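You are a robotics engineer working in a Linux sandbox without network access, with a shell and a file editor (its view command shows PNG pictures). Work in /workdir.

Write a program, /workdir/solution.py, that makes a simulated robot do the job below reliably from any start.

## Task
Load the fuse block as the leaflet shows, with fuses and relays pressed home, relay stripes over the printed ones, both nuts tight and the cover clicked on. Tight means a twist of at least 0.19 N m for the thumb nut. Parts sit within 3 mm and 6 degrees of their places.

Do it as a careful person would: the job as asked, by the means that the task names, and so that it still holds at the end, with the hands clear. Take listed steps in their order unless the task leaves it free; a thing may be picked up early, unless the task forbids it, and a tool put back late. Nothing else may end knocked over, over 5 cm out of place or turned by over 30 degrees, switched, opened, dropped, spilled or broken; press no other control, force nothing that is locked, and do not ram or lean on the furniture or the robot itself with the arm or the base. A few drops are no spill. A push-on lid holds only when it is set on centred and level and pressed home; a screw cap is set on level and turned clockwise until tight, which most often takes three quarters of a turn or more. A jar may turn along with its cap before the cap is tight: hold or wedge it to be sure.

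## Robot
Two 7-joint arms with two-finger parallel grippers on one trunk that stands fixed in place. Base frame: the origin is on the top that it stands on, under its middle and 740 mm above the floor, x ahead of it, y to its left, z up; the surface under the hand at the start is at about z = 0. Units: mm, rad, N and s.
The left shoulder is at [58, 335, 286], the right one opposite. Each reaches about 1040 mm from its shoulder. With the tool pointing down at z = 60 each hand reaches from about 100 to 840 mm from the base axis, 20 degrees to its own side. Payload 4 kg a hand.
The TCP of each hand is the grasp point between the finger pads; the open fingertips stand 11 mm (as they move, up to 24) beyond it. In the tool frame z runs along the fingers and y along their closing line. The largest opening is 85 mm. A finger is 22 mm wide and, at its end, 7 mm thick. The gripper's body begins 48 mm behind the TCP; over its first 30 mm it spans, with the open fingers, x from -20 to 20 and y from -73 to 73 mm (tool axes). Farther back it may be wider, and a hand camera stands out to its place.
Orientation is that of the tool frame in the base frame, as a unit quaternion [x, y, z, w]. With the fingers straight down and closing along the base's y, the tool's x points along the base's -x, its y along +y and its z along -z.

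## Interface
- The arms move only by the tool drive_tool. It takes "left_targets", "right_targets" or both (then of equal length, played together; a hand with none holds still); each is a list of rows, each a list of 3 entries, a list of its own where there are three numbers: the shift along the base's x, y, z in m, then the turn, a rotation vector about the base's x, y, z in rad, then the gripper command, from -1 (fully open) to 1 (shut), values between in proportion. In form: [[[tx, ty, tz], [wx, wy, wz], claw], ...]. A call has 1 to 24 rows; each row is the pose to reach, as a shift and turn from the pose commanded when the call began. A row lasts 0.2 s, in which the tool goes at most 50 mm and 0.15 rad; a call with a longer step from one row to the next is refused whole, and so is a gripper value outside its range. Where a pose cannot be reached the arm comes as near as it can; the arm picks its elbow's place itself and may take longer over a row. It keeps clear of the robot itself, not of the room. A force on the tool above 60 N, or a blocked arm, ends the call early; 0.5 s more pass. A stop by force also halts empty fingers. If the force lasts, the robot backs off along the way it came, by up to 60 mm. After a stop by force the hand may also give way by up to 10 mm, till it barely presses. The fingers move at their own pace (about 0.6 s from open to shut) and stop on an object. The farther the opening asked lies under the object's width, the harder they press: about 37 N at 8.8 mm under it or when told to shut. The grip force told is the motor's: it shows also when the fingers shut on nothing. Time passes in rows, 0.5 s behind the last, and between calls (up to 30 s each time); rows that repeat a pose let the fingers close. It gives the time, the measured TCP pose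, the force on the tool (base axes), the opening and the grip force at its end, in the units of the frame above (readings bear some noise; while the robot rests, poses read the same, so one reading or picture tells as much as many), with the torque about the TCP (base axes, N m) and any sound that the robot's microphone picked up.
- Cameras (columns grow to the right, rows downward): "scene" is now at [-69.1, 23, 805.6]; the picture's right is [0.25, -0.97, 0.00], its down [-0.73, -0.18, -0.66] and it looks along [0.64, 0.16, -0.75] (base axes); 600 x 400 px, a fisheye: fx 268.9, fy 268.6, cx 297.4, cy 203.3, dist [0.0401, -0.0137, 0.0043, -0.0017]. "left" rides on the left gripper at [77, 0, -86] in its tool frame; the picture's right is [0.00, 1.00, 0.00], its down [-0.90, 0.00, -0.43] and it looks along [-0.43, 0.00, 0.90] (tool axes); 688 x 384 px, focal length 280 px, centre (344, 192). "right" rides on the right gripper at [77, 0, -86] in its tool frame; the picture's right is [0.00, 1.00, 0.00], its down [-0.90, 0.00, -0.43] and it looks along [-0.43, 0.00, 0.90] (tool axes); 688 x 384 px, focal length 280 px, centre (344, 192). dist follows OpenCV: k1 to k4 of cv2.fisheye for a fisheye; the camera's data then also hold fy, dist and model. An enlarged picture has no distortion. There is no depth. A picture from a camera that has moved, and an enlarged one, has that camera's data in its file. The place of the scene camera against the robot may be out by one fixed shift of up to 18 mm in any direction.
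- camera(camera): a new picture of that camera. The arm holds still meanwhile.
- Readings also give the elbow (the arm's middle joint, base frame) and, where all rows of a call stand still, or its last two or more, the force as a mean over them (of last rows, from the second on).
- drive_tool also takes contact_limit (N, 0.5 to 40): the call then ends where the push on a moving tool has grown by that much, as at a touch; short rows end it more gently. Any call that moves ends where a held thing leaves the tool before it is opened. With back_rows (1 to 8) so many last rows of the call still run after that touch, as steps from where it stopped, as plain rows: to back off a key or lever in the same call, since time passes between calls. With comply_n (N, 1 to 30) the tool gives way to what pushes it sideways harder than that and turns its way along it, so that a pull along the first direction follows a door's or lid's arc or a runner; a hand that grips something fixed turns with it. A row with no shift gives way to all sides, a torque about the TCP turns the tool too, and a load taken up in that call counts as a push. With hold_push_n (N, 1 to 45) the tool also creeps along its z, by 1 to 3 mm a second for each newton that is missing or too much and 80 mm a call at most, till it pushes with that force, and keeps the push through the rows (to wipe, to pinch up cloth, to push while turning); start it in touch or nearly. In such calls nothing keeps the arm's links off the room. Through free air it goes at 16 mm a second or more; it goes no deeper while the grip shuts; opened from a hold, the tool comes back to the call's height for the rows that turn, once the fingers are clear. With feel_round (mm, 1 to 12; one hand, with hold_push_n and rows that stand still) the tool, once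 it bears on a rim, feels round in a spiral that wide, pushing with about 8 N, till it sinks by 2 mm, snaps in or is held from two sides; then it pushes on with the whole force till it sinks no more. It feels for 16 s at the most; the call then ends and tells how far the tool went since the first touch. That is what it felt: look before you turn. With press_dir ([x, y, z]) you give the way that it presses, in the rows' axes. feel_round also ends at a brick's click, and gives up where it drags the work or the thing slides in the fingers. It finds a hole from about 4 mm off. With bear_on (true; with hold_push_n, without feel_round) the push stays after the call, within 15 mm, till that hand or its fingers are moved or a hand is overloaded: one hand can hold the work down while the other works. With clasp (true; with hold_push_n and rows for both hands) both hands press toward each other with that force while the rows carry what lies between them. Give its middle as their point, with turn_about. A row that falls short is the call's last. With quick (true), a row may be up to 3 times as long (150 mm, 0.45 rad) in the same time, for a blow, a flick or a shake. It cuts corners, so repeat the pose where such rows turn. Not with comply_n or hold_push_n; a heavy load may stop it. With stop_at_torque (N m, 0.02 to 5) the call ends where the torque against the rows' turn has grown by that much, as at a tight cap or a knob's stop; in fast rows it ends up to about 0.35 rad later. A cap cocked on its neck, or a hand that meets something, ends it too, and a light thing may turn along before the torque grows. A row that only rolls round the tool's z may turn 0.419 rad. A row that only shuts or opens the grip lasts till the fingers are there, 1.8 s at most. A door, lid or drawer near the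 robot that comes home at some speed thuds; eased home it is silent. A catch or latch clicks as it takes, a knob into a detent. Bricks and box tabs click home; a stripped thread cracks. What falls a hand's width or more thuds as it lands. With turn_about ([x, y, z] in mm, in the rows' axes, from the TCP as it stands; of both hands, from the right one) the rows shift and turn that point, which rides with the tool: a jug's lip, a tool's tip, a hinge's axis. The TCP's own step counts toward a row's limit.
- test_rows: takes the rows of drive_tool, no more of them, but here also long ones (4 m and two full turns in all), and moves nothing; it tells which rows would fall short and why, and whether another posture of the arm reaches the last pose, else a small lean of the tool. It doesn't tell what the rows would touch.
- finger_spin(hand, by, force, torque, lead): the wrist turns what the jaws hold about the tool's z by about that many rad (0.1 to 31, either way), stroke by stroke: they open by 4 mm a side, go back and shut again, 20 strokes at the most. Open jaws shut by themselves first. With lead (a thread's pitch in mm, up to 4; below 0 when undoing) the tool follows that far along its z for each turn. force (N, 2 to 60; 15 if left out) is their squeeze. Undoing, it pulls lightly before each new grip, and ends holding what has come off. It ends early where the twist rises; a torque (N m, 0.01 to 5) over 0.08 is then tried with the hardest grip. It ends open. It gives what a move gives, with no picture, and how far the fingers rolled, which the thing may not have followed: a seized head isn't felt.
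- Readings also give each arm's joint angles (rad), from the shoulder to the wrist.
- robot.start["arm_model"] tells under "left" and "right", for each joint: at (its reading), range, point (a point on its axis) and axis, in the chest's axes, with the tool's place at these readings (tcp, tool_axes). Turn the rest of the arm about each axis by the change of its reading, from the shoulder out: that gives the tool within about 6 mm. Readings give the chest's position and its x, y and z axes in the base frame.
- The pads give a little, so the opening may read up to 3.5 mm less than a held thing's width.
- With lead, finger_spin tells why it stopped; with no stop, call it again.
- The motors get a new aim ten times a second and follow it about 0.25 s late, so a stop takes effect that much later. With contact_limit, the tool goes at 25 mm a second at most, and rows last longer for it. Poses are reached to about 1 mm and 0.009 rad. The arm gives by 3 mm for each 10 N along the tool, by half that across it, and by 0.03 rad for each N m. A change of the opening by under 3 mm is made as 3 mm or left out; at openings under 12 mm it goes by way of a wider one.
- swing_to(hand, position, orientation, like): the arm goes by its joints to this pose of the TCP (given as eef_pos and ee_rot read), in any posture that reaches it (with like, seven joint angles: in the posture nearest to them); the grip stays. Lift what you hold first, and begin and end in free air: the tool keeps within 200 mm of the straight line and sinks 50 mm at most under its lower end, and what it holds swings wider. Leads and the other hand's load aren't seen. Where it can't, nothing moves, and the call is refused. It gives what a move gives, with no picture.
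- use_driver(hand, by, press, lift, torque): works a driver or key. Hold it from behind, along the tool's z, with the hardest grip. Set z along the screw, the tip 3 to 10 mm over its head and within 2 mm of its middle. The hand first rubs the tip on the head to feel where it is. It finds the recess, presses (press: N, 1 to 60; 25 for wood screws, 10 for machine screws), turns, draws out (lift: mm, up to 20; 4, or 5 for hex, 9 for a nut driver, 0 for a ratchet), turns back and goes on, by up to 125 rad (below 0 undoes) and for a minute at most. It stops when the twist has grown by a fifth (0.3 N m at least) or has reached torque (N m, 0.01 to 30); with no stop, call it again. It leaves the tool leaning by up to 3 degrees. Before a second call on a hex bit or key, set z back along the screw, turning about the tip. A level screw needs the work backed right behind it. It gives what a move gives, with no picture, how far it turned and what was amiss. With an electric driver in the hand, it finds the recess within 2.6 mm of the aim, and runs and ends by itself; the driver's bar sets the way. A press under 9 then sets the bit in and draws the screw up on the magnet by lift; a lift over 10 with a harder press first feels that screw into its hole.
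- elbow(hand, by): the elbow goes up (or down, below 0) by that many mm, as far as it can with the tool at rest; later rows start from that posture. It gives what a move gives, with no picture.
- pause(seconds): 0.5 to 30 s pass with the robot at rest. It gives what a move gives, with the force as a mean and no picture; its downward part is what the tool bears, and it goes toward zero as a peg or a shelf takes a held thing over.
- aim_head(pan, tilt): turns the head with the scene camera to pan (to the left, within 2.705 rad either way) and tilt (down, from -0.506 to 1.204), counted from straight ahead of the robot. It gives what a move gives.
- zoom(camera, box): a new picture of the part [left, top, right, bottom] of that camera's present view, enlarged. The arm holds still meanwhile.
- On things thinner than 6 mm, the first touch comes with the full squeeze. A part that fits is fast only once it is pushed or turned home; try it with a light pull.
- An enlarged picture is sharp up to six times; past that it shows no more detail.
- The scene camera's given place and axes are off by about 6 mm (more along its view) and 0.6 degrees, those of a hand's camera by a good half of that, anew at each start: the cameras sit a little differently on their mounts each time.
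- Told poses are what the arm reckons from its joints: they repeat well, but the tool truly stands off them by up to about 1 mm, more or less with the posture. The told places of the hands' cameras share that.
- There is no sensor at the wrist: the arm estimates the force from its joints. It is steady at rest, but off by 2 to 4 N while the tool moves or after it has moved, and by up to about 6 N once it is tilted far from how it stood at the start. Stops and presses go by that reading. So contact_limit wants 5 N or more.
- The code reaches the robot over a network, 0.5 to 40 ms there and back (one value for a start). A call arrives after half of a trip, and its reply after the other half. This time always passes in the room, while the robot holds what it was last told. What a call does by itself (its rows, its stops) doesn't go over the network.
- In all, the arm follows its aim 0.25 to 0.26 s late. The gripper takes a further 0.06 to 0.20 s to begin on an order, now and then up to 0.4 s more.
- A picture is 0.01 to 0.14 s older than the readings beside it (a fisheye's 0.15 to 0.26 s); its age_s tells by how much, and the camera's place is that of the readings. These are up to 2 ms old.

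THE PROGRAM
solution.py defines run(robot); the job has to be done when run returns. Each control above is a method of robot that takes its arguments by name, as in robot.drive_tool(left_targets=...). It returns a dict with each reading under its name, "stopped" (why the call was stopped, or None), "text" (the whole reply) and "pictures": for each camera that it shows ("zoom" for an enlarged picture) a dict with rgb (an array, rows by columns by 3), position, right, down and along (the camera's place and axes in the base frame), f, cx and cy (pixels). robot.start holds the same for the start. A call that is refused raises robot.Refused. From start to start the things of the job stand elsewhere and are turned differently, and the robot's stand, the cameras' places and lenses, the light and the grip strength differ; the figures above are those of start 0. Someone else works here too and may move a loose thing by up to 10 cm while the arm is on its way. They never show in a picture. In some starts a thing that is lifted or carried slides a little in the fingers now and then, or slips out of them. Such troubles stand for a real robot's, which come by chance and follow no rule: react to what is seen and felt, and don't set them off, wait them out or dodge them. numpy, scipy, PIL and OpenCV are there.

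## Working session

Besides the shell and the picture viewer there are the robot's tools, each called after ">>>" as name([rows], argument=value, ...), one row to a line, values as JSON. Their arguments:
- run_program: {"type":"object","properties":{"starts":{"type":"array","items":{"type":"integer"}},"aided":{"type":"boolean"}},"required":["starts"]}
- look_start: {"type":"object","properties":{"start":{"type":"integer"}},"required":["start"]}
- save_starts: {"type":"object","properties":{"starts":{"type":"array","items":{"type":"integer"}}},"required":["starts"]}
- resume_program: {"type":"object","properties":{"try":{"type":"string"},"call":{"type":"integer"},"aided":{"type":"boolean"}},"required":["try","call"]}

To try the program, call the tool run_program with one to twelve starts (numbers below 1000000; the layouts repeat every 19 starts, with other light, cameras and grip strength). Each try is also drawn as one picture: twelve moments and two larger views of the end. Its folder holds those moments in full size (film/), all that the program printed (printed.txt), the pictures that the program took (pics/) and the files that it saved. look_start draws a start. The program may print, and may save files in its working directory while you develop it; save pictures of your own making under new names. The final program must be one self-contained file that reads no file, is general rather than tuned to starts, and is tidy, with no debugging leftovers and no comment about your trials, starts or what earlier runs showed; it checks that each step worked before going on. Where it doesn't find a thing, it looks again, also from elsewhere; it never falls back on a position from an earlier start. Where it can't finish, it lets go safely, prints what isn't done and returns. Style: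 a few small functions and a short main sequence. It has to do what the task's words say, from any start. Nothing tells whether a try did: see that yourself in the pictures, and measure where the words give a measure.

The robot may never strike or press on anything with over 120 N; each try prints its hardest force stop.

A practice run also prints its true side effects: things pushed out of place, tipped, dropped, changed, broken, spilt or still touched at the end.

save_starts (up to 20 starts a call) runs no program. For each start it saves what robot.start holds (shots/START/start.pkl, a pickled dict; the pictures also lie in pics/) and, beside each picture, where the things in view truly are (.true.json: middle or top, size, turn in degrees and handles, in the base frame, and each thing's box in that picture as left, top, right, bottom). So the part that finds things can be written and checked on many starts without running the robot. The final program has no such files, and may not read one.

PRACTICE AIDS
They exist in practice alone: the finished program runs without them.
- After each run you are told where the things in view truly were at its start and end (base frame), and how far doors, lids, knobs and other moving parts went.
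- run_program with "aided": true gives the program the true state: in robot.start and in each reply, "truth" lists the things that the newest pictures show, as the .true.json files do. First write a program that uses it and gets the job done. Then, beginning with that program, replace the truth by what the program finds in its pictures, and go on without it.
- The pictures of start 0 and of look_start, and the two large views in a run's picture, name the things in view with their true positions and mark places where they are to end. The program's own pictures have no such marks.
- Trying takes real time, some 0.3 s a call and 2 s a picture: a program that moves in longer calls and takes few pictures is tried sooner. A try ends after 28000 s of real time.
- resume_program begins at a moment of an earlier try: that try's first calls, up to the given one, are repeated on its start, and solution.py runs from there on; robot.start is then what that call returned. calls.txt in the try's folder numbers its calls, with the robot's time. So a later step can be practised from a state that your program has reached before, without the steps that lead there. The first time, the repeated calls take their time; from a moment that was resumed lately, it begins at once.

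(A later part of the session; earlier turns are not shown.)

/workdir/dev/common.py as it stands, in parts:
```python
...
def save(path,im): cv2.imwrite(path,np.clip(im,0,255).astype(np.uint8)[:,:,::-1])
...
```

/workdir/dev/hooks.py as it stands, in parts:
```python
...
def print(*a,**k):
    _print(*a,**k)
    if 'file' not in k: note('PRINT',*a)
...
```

View /workdir/pics/m.png

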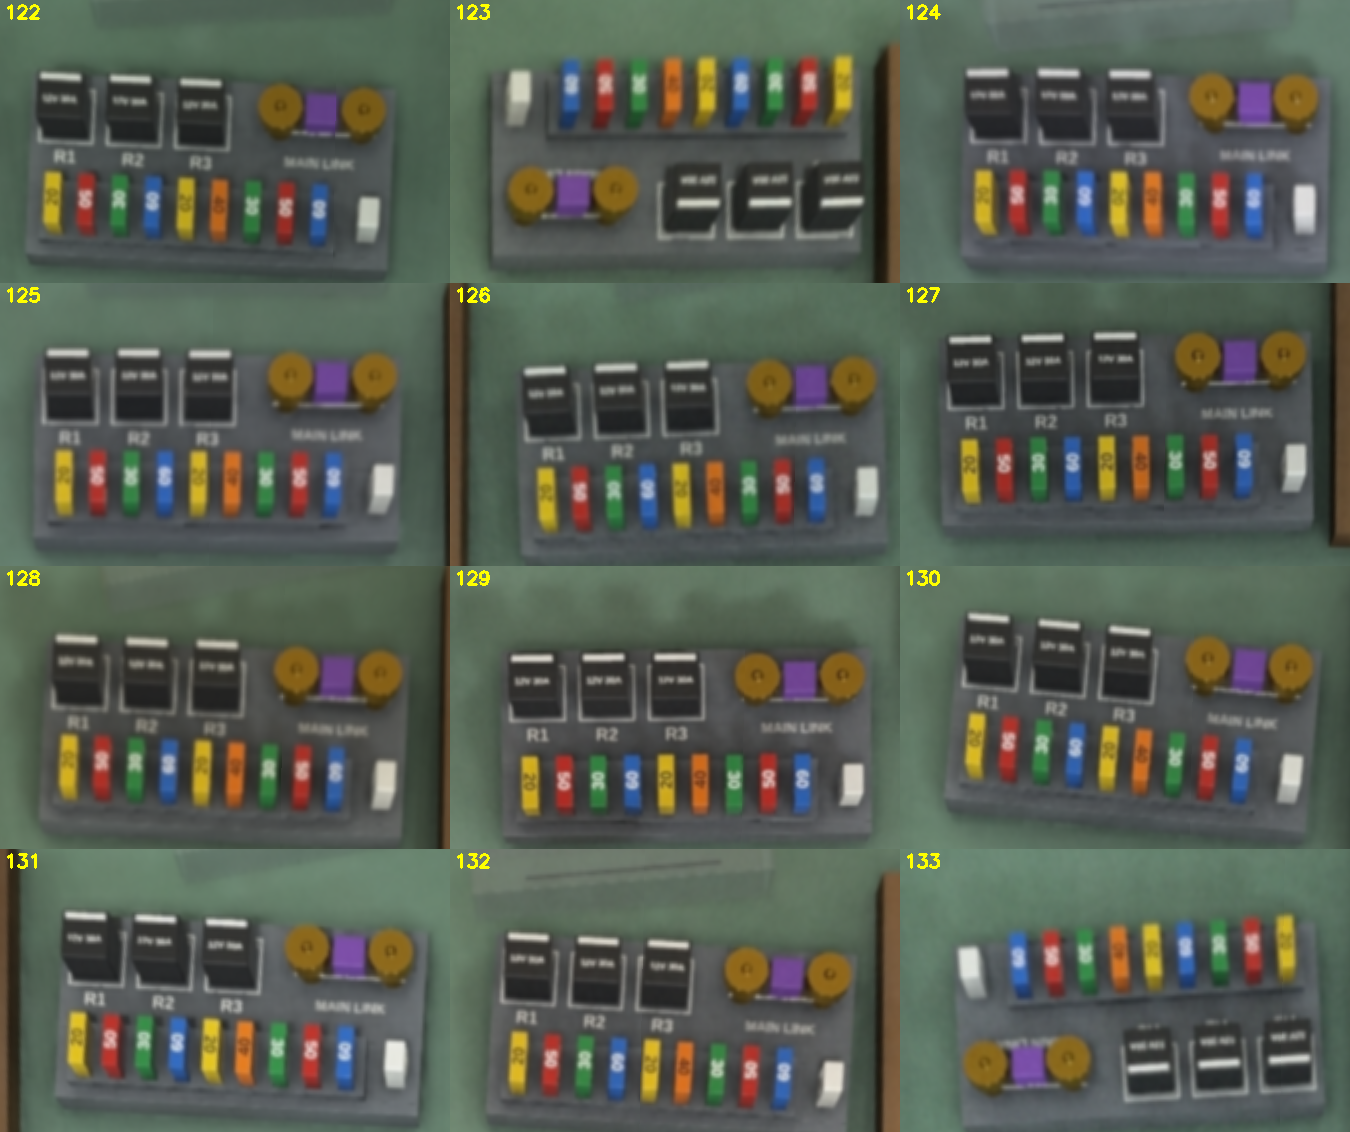

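```bash
cd /workdir && cmp solution.py /tmp/final_060.py && echo same && ls -d runs/060_* && ls runs/060_start122 runs/060_start122/film && for d in runs/060_start*; do echo "== $d"; tail -n 4 $d/printed.txt; done
```

```text
same
runs/060_start122
runs/060_start123
runs/060_start124
runs/060_start125
runs/060_start126
runs/060_start127
runs/060_start128
runs/060_start129
runs/060_start130
runs/060_start131
runs/060_start132
runs/060_start133
runs/060_start122:
calls.txt
film
film.png
pics
printed.txt
solution.py

runs/060_start122/film:
00_0s.png
01_81s.png
02_153s.png
03_296s.png
04_573s.png
05_890s.png
06_1095s.png
07_1494s.png
08_2040s.png
09_2647s.png
10_2935s.png
11_3315s.png
== runs/060_start122
red fuse 8: stopped in row 2 (left hand): the held thing left the tool; the commanded pose is now the measured one
relay 3: stopped in row 5 (left hand): the held thing left the tool; the commanded pose is now the measured one
The fuse block is loaded.
== runs/060_start123
nut 2: stopped in row 8 (left hand): the held thing left the tool; the commanded pose is now the measured one
nut 2: stopped in row 4 (right hand): the held thing left the tool; the commanded pose is now the measured one
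nut 2: the part is not where it should be in the fingers
The fuse block is loaded.
== runs/060_start124
yellow fuse 1: the fingers missed the part
The fuse block is loaded.
== runs/060_start125
The fuse block is loaded.
== runs/060_start126
yellow fuse 1: the part does not click home
red fuse 8: stopped (left hand): the held thing left the tool; the commanded pose is now the measured one
nut 1: stopped in row 6 (left hand): the held thing left the tool; the commanded pose is now the measured one
The fuse block is loaded.
== runs/060_start127
yellow fuse 5: the fingers missed the part
The fuse block is loaded.
== runs/060_start128
The fuse block is loaded.
== runs/060_start129
blue fuse 4: the fingers missed the part
main link: the fingers missed the part
The fuse block is loaded.
== runs/060_start130
main link: the part is stuck half way
main link: the part is stuck half way
The fuse block is loaded.
== runs/060_start131
relay 2: stopped in row 6 (right hand): the held thing left the tool; the commanded pose is now the measured one
nut 2: stopped (right hand): the held thing left the tool; the commanded pose is now the measured one
The fuse block is loaded.
== runs/060_start132
nut 2: stopped in row 4 (left hand): the held thing left the tool; the commanded pose is now the measured one
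nut 2: the part is not where it should be in the fingers
nut 2: the part is not where it should be in the fingers
The fuse block is loaded.
== runs/060_start133
red fuse 8: the fingers came down on something
The fuse block is loaded.
```

```bash
cd /workdir && python3 -c "
from PIL import Image, ImageDraw
import glob
ds=sorted(glob.glob('runs/060_start*'))
print(Image.open(ds[0]+'/film.png').size)
W,H=640,400
m=Image.new('RGB',(W*3,H*4))
for i,d in enumerate(ds):
    f=glob.glob(d+'/film/11_*.png')[0]
    im=Image.open(f).convert('RGB'); 
    ImageDraw.Draw(im).text((5,20),d[-3:],fill=(255,0,0))
    m.paste(im.resize((W,H)),((i%3)*W,(i//3)*H))
m.save('/tmp/end_montage.png')
"; tail -n 14 runs/060_start122/calls.txt | cut -c1-260; ls runs/060_start122/pics | tail -n 8
```

```text
(1280, 1000)
1913 3289.3 s drive_tool
1914 3291.1 s drive_tool
1915 3294.2 s drive_tool
1916 3295.2 s drive_tool
1917 3296.1 s drive_tool
1918 3297.0 s drive_tool
1919 3297.7 s drive_tool
1920 3299.0 s drive_tool
1921 3299.9 s drive_tool
1922 3301.5 s drive_tool
1923 3302.4 s drive_tool
1924 3308.6 s swing_to
1925 3314.7 s swing_to
1926 3315.4 s drive_tool
944_zoom.json
944_zoom.png
952_zoom.json
952_zoom.png
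962_zoom.json
962_zoom.png
980_zoom.json
980_zoom.png
```

View /tmp/end_montage.png

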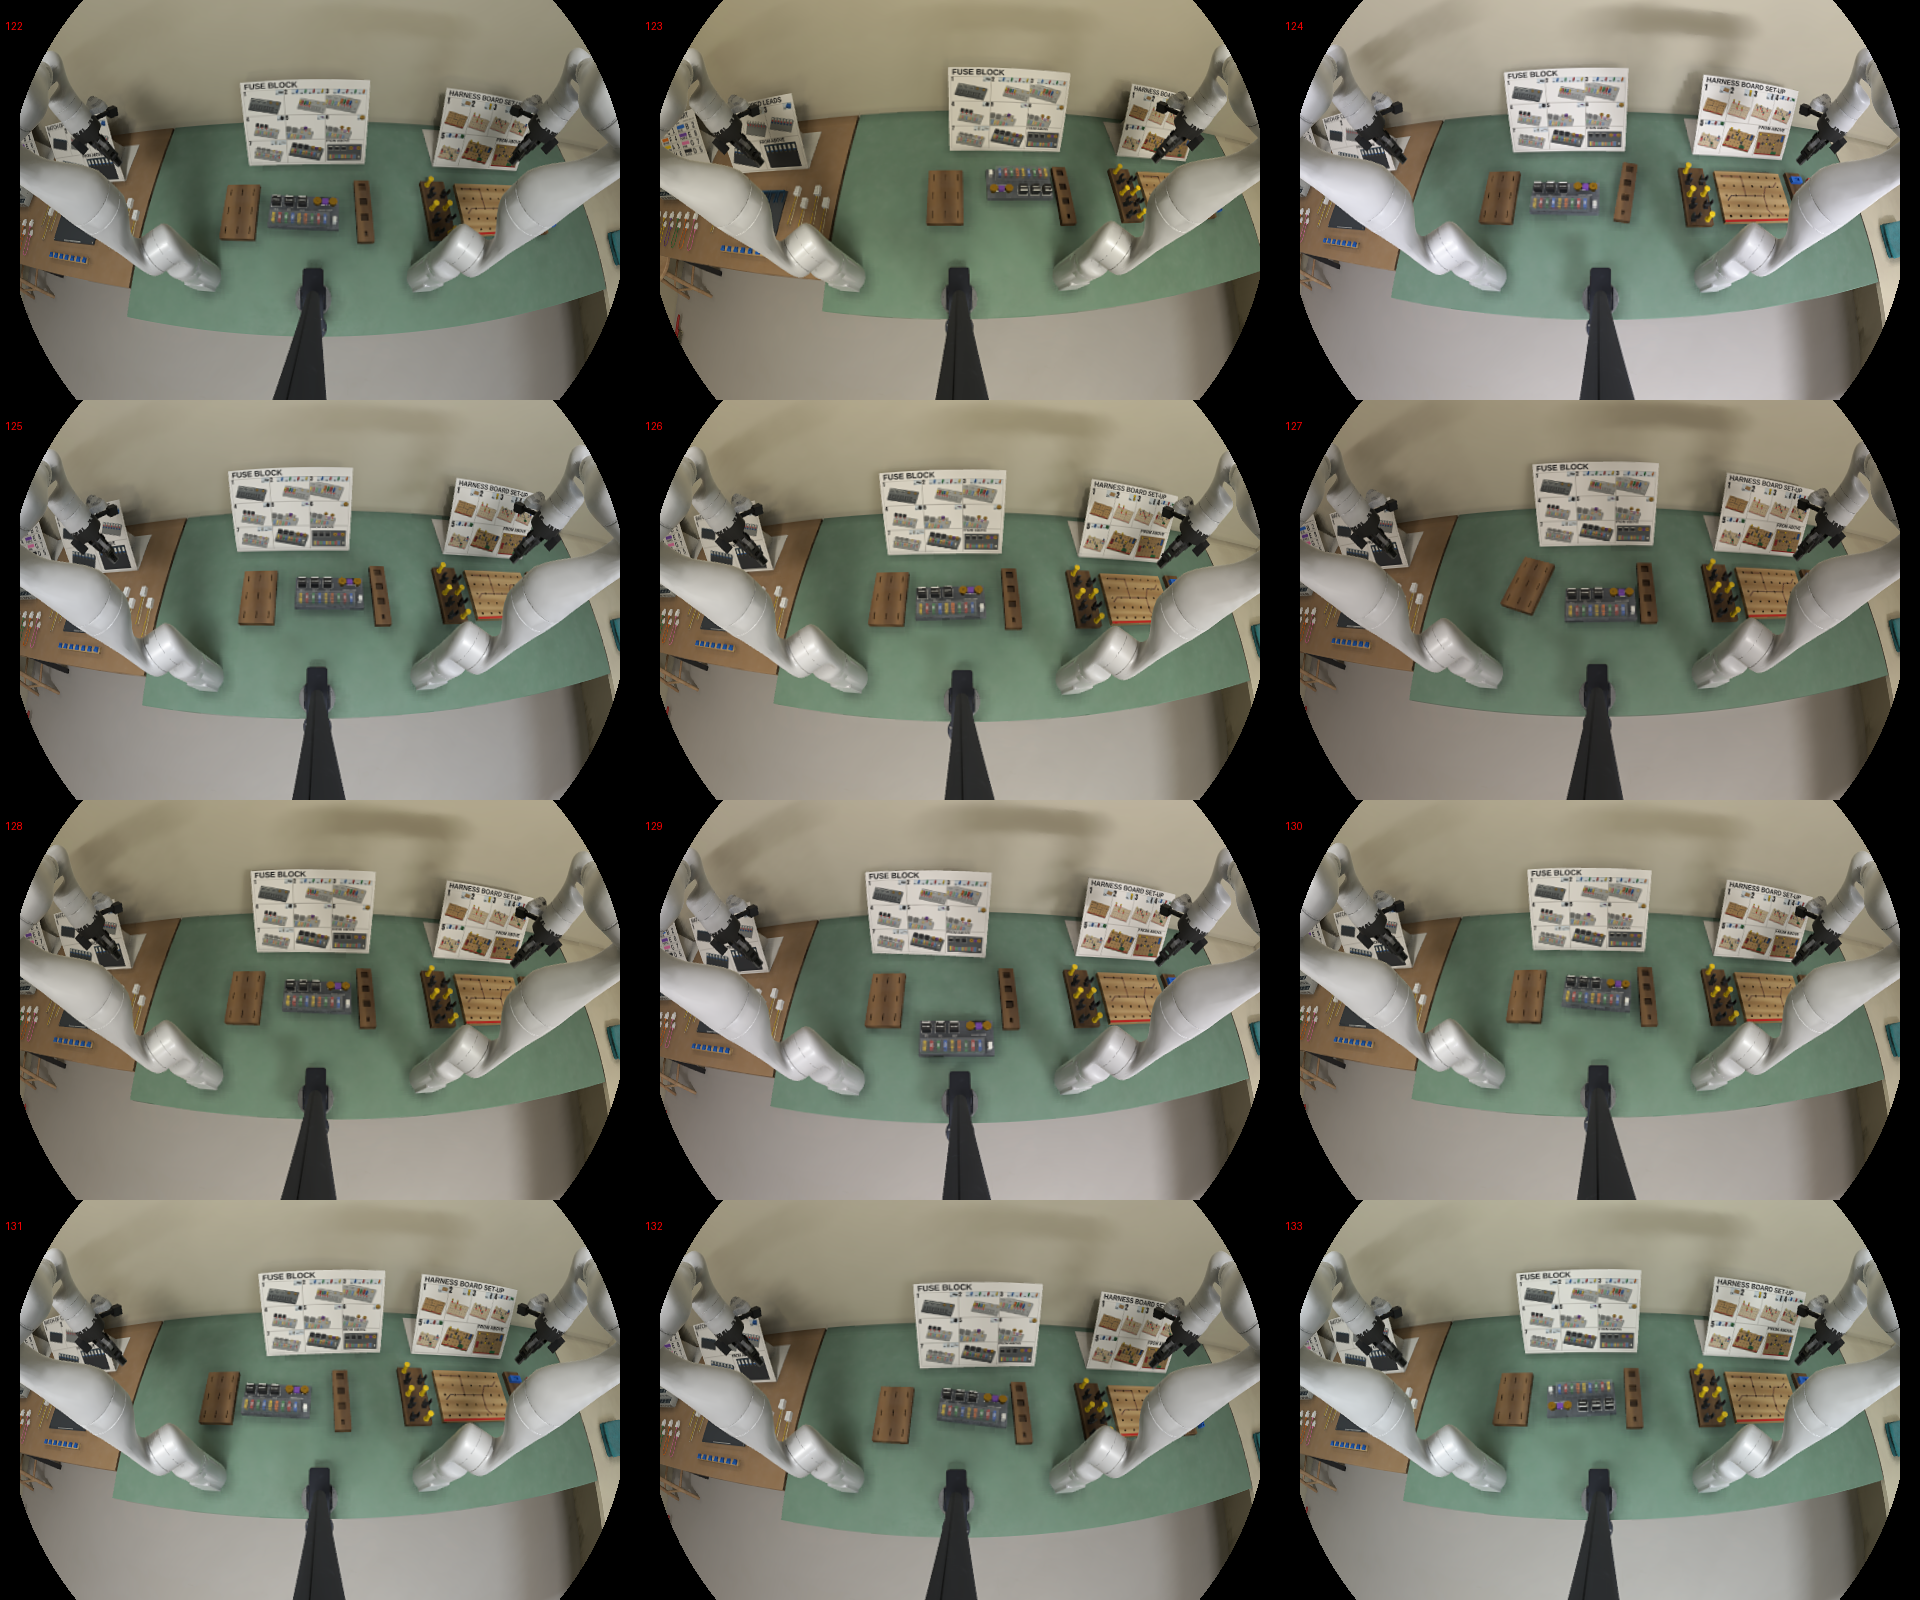

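View /workdir/runs/060_start122/film.png

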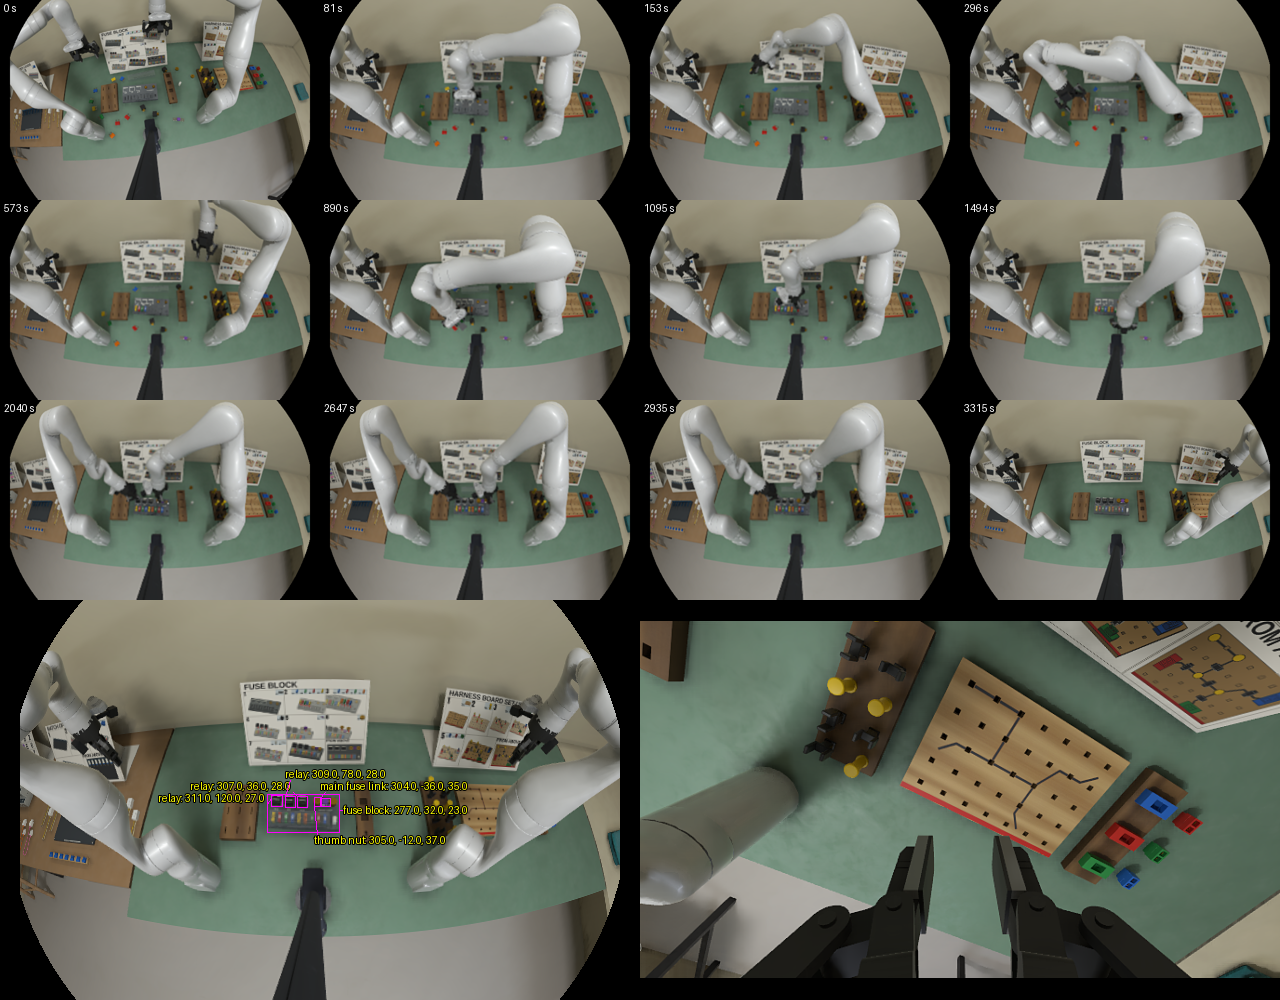

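```bash
cd /workdir && python3 -c "
from PIL import Image, ImageDraw
import glob
ds=sorted(glob.glob('runs/060_start*'))
c=[(304,210),(380,185),(285,198),(330,194),(309,204),(320,206),(318,197),(316,238),(316,195),(276,200),(332,207),(301,200)]
m=Image.new('RGB',(600*3,420*4))
for i,d in enumerate(ds):
    f=glob.glob(d+'/film/11_*.png')[0]
    x,y=c[i]
    im=Image.open(f).convert('RGB').crop((x-50,y-35,x+50,y+35)).resize((600,420),Image.LANCZOS)
    ImageDraw.Draw(im).text((5,5),d[-3:],fill=(255,0,0))
    m.paste(im,((i%3)*600,(i//3)*420))
m.save('/tmp/end_zoom.png')
"; grep -n -i "click" solution.py | head -30
```

```text
190:    press is the force that clicks it home.
678:        self.aim, self.width, self.correction, self.clicks = self.pose, 85.0, np.eye(4), 0
701:        self.clicks += any("heard" in line and ("snap" in line or "click" in line)
1473:Placing = namedtuple("Placing", "arm seat grip clicks")    # with the clicks that the arm had heard before
1635:    """Pushes the held part down till it clicks, or up to the force; then sways it by so many mm in turn.
1639:    line, clicks = arm.pose, arm.clicks
1647:        if arm.clicks == clicks and arm.reading("ft_force")[2] < force:
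1650:        if arm.clicks == clicks:
1655:def click_home(arm, force):
1656:    clicks = arm.clicks
1658:    if arm.clicks == clicks:
1659:        raise Trouble("the part does not click home")
1662:def goes_home(arm, kind, goal, touch, clicks):
1665:    if past_rim and kind.press and arm.clicks == clicks:
1666:        click_home(arm, kind.press)
1667:    return past_rim or arm.clicks > clicks
1672:    clicks = arm.clicks
1681:    return goes_home(arm, kind, goal, touch, clicks)
1704:    kind, clicks = step.kind, arm.clicks
1707:    bench.placed[step] = Placing(arm, seat, grip, clicks)
1720:        if goes_home(arm, kind, goal, 0, clicks):
1723:            return click_home(arm, kind.press)
1756:    """Checks a placed part by its click, or else by sight.
1760:    arm, seat, grip, clicks = bench.placed[step]
1762:    if kind.press and arm.clicks > clicks:
1776:        click_home(arm, kind.press + 6)
```

View /tmp/end_zoom.png

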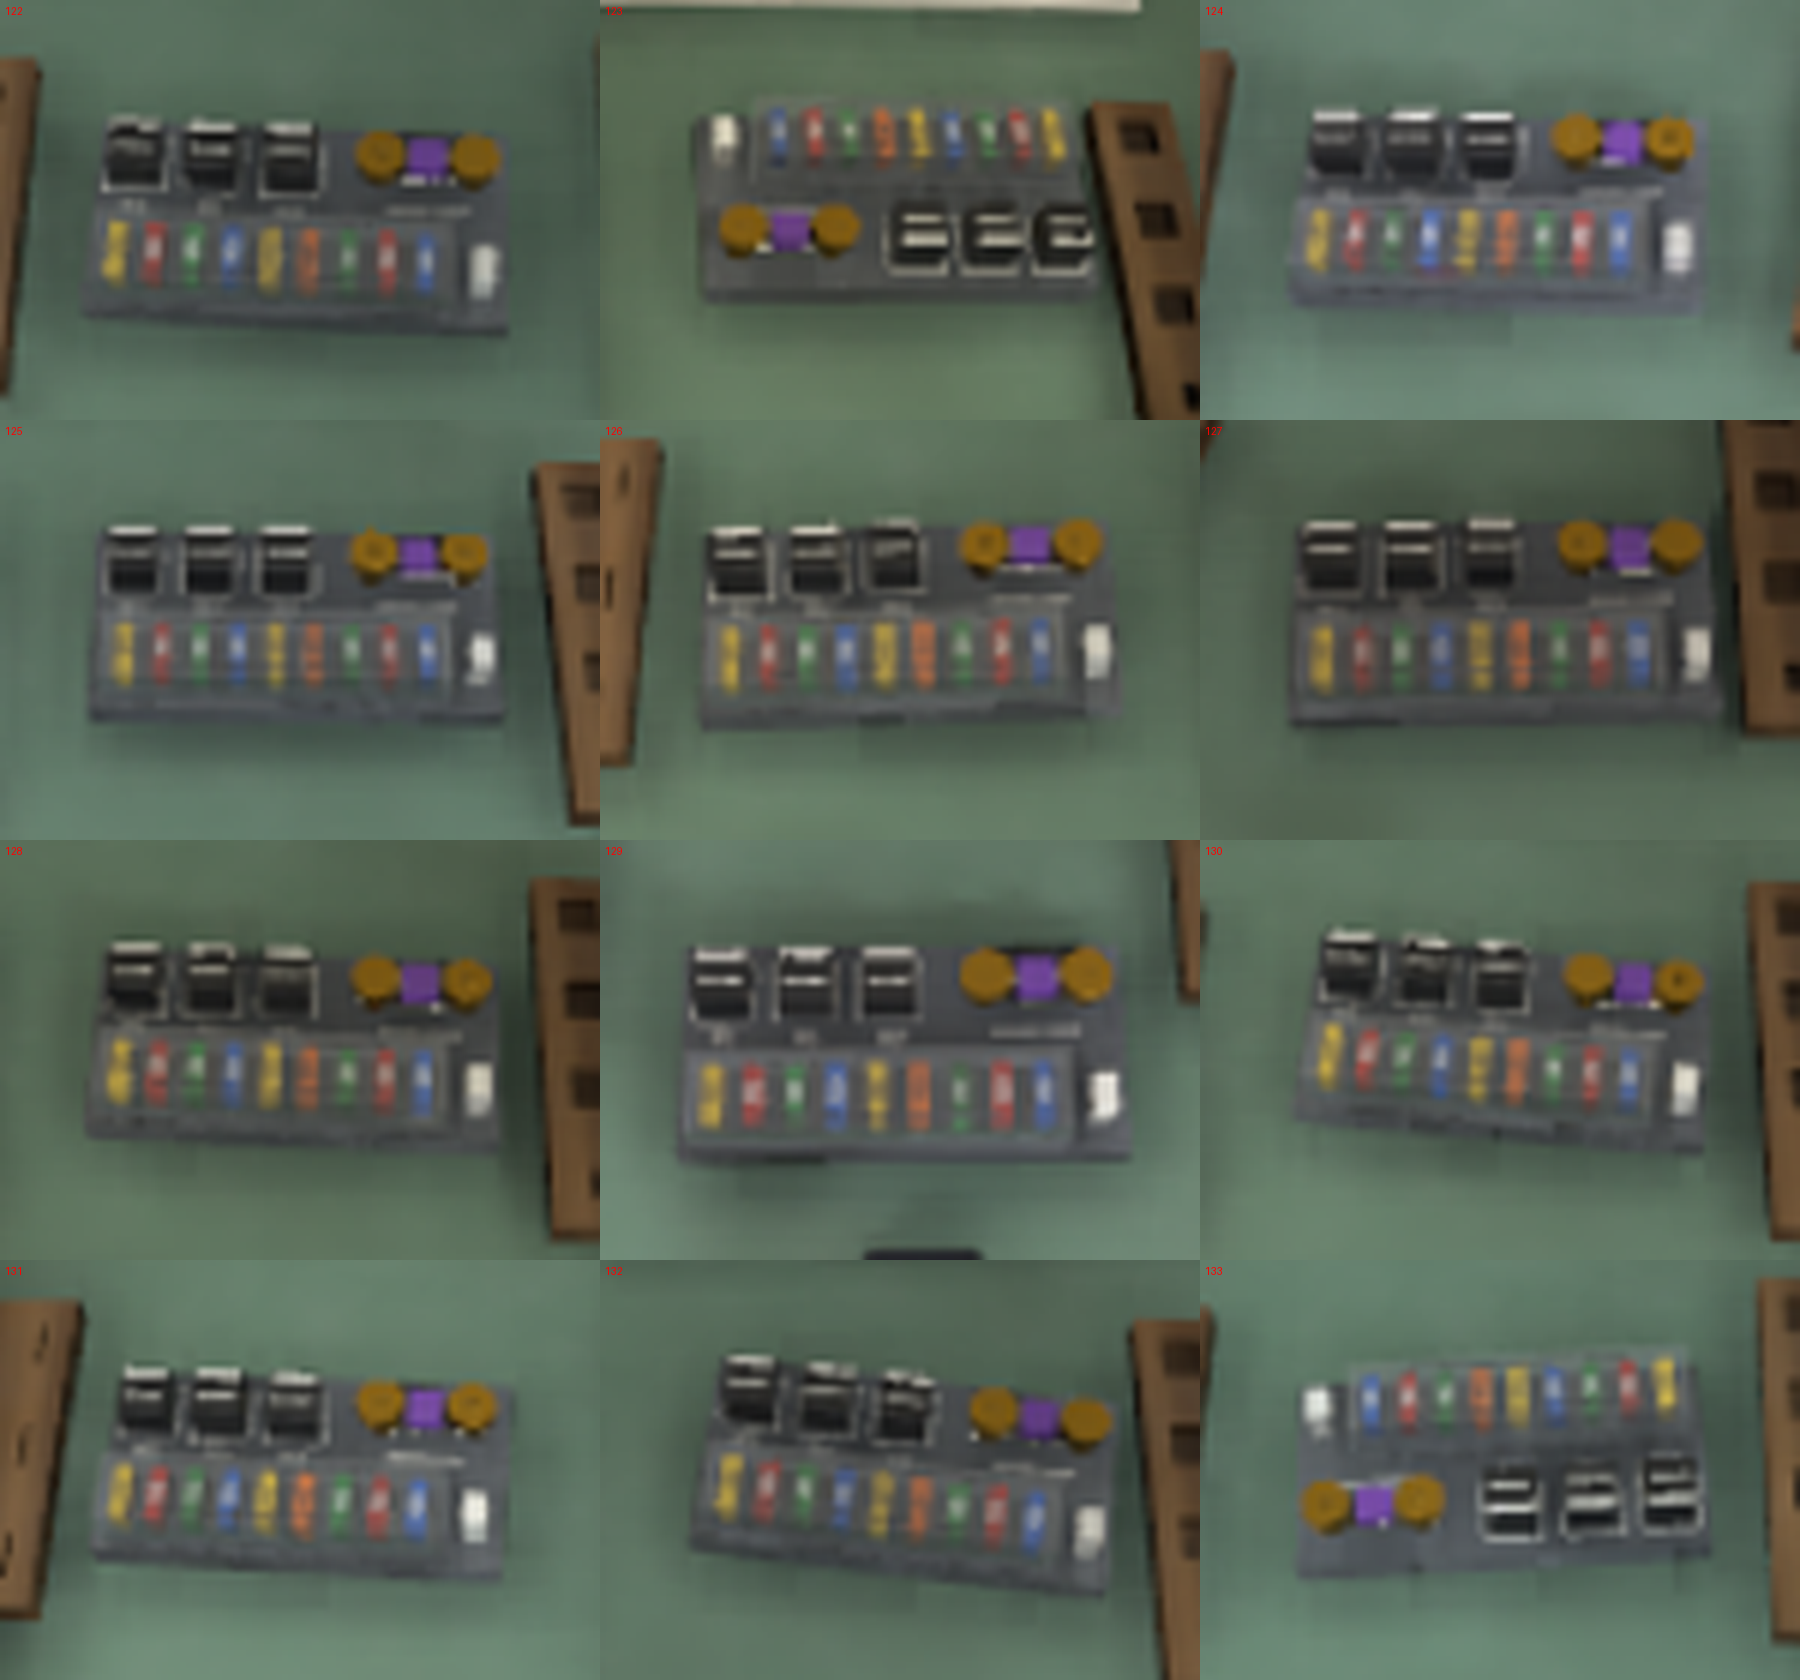

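View /workdir/runs/060_start127/film.png

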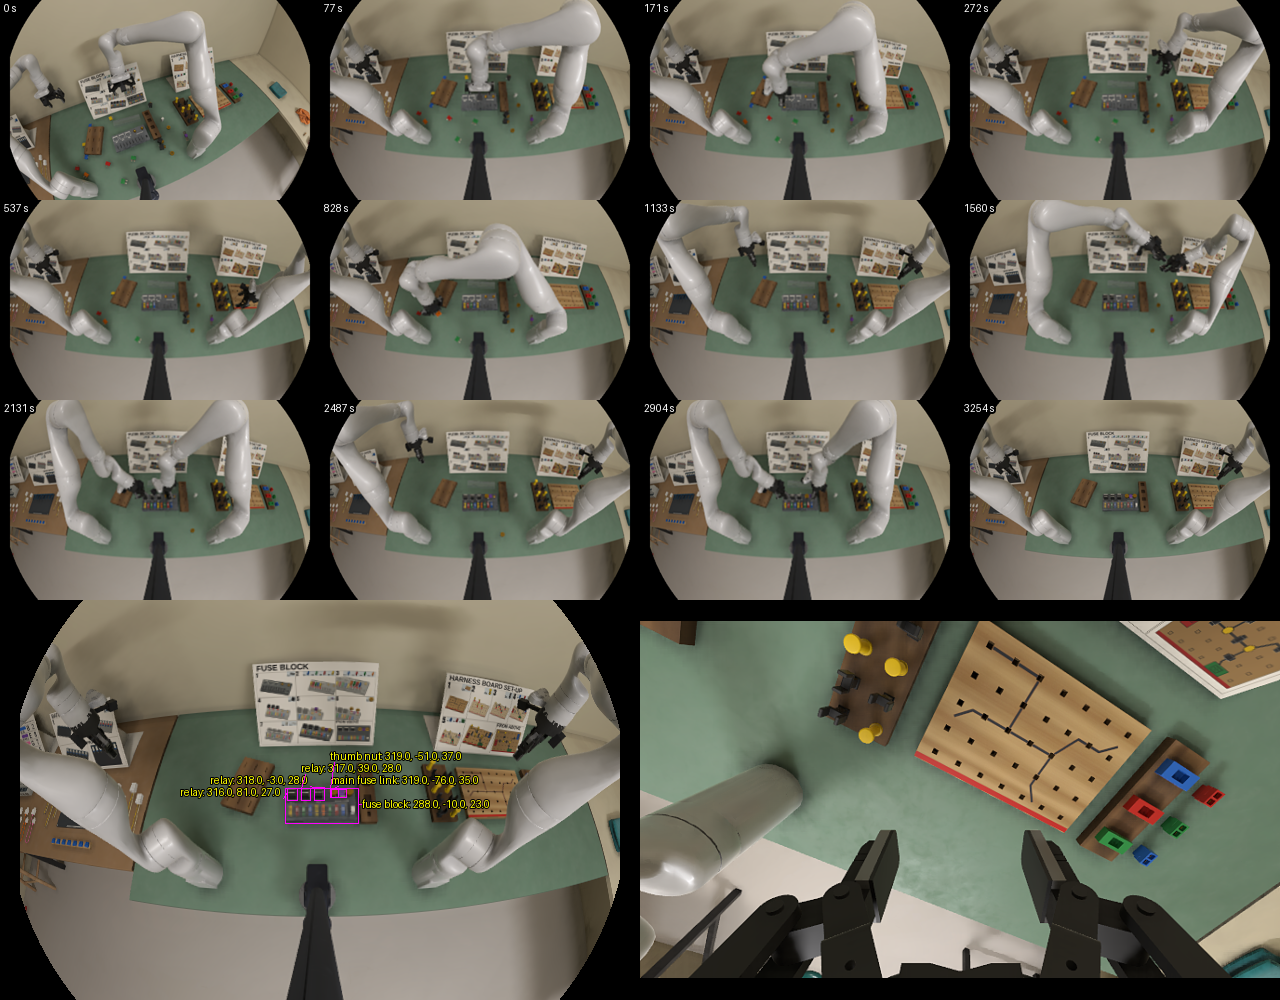

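View /workdir/runs/060_start129/film.png

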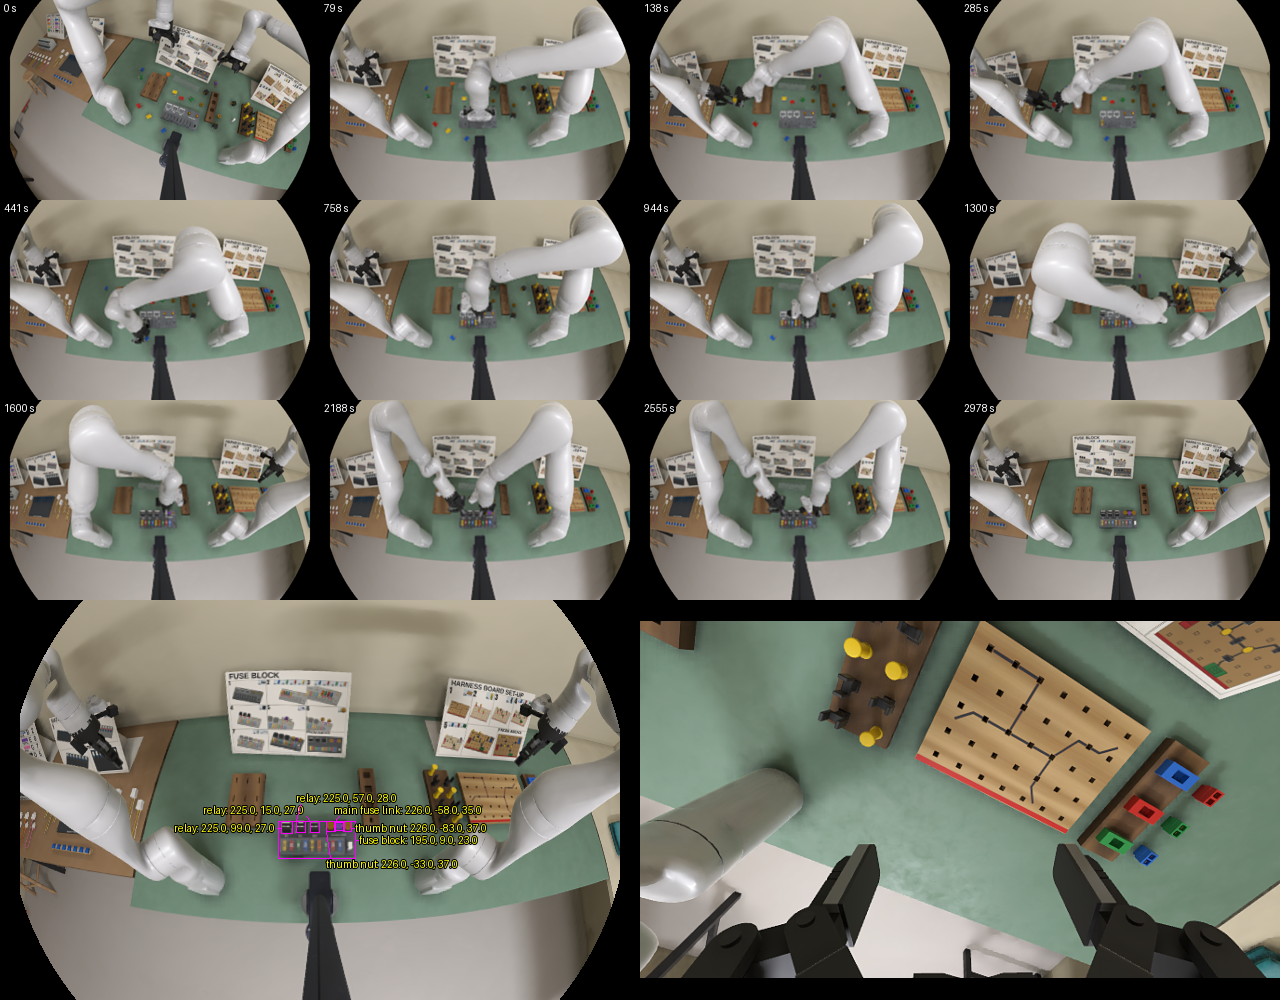

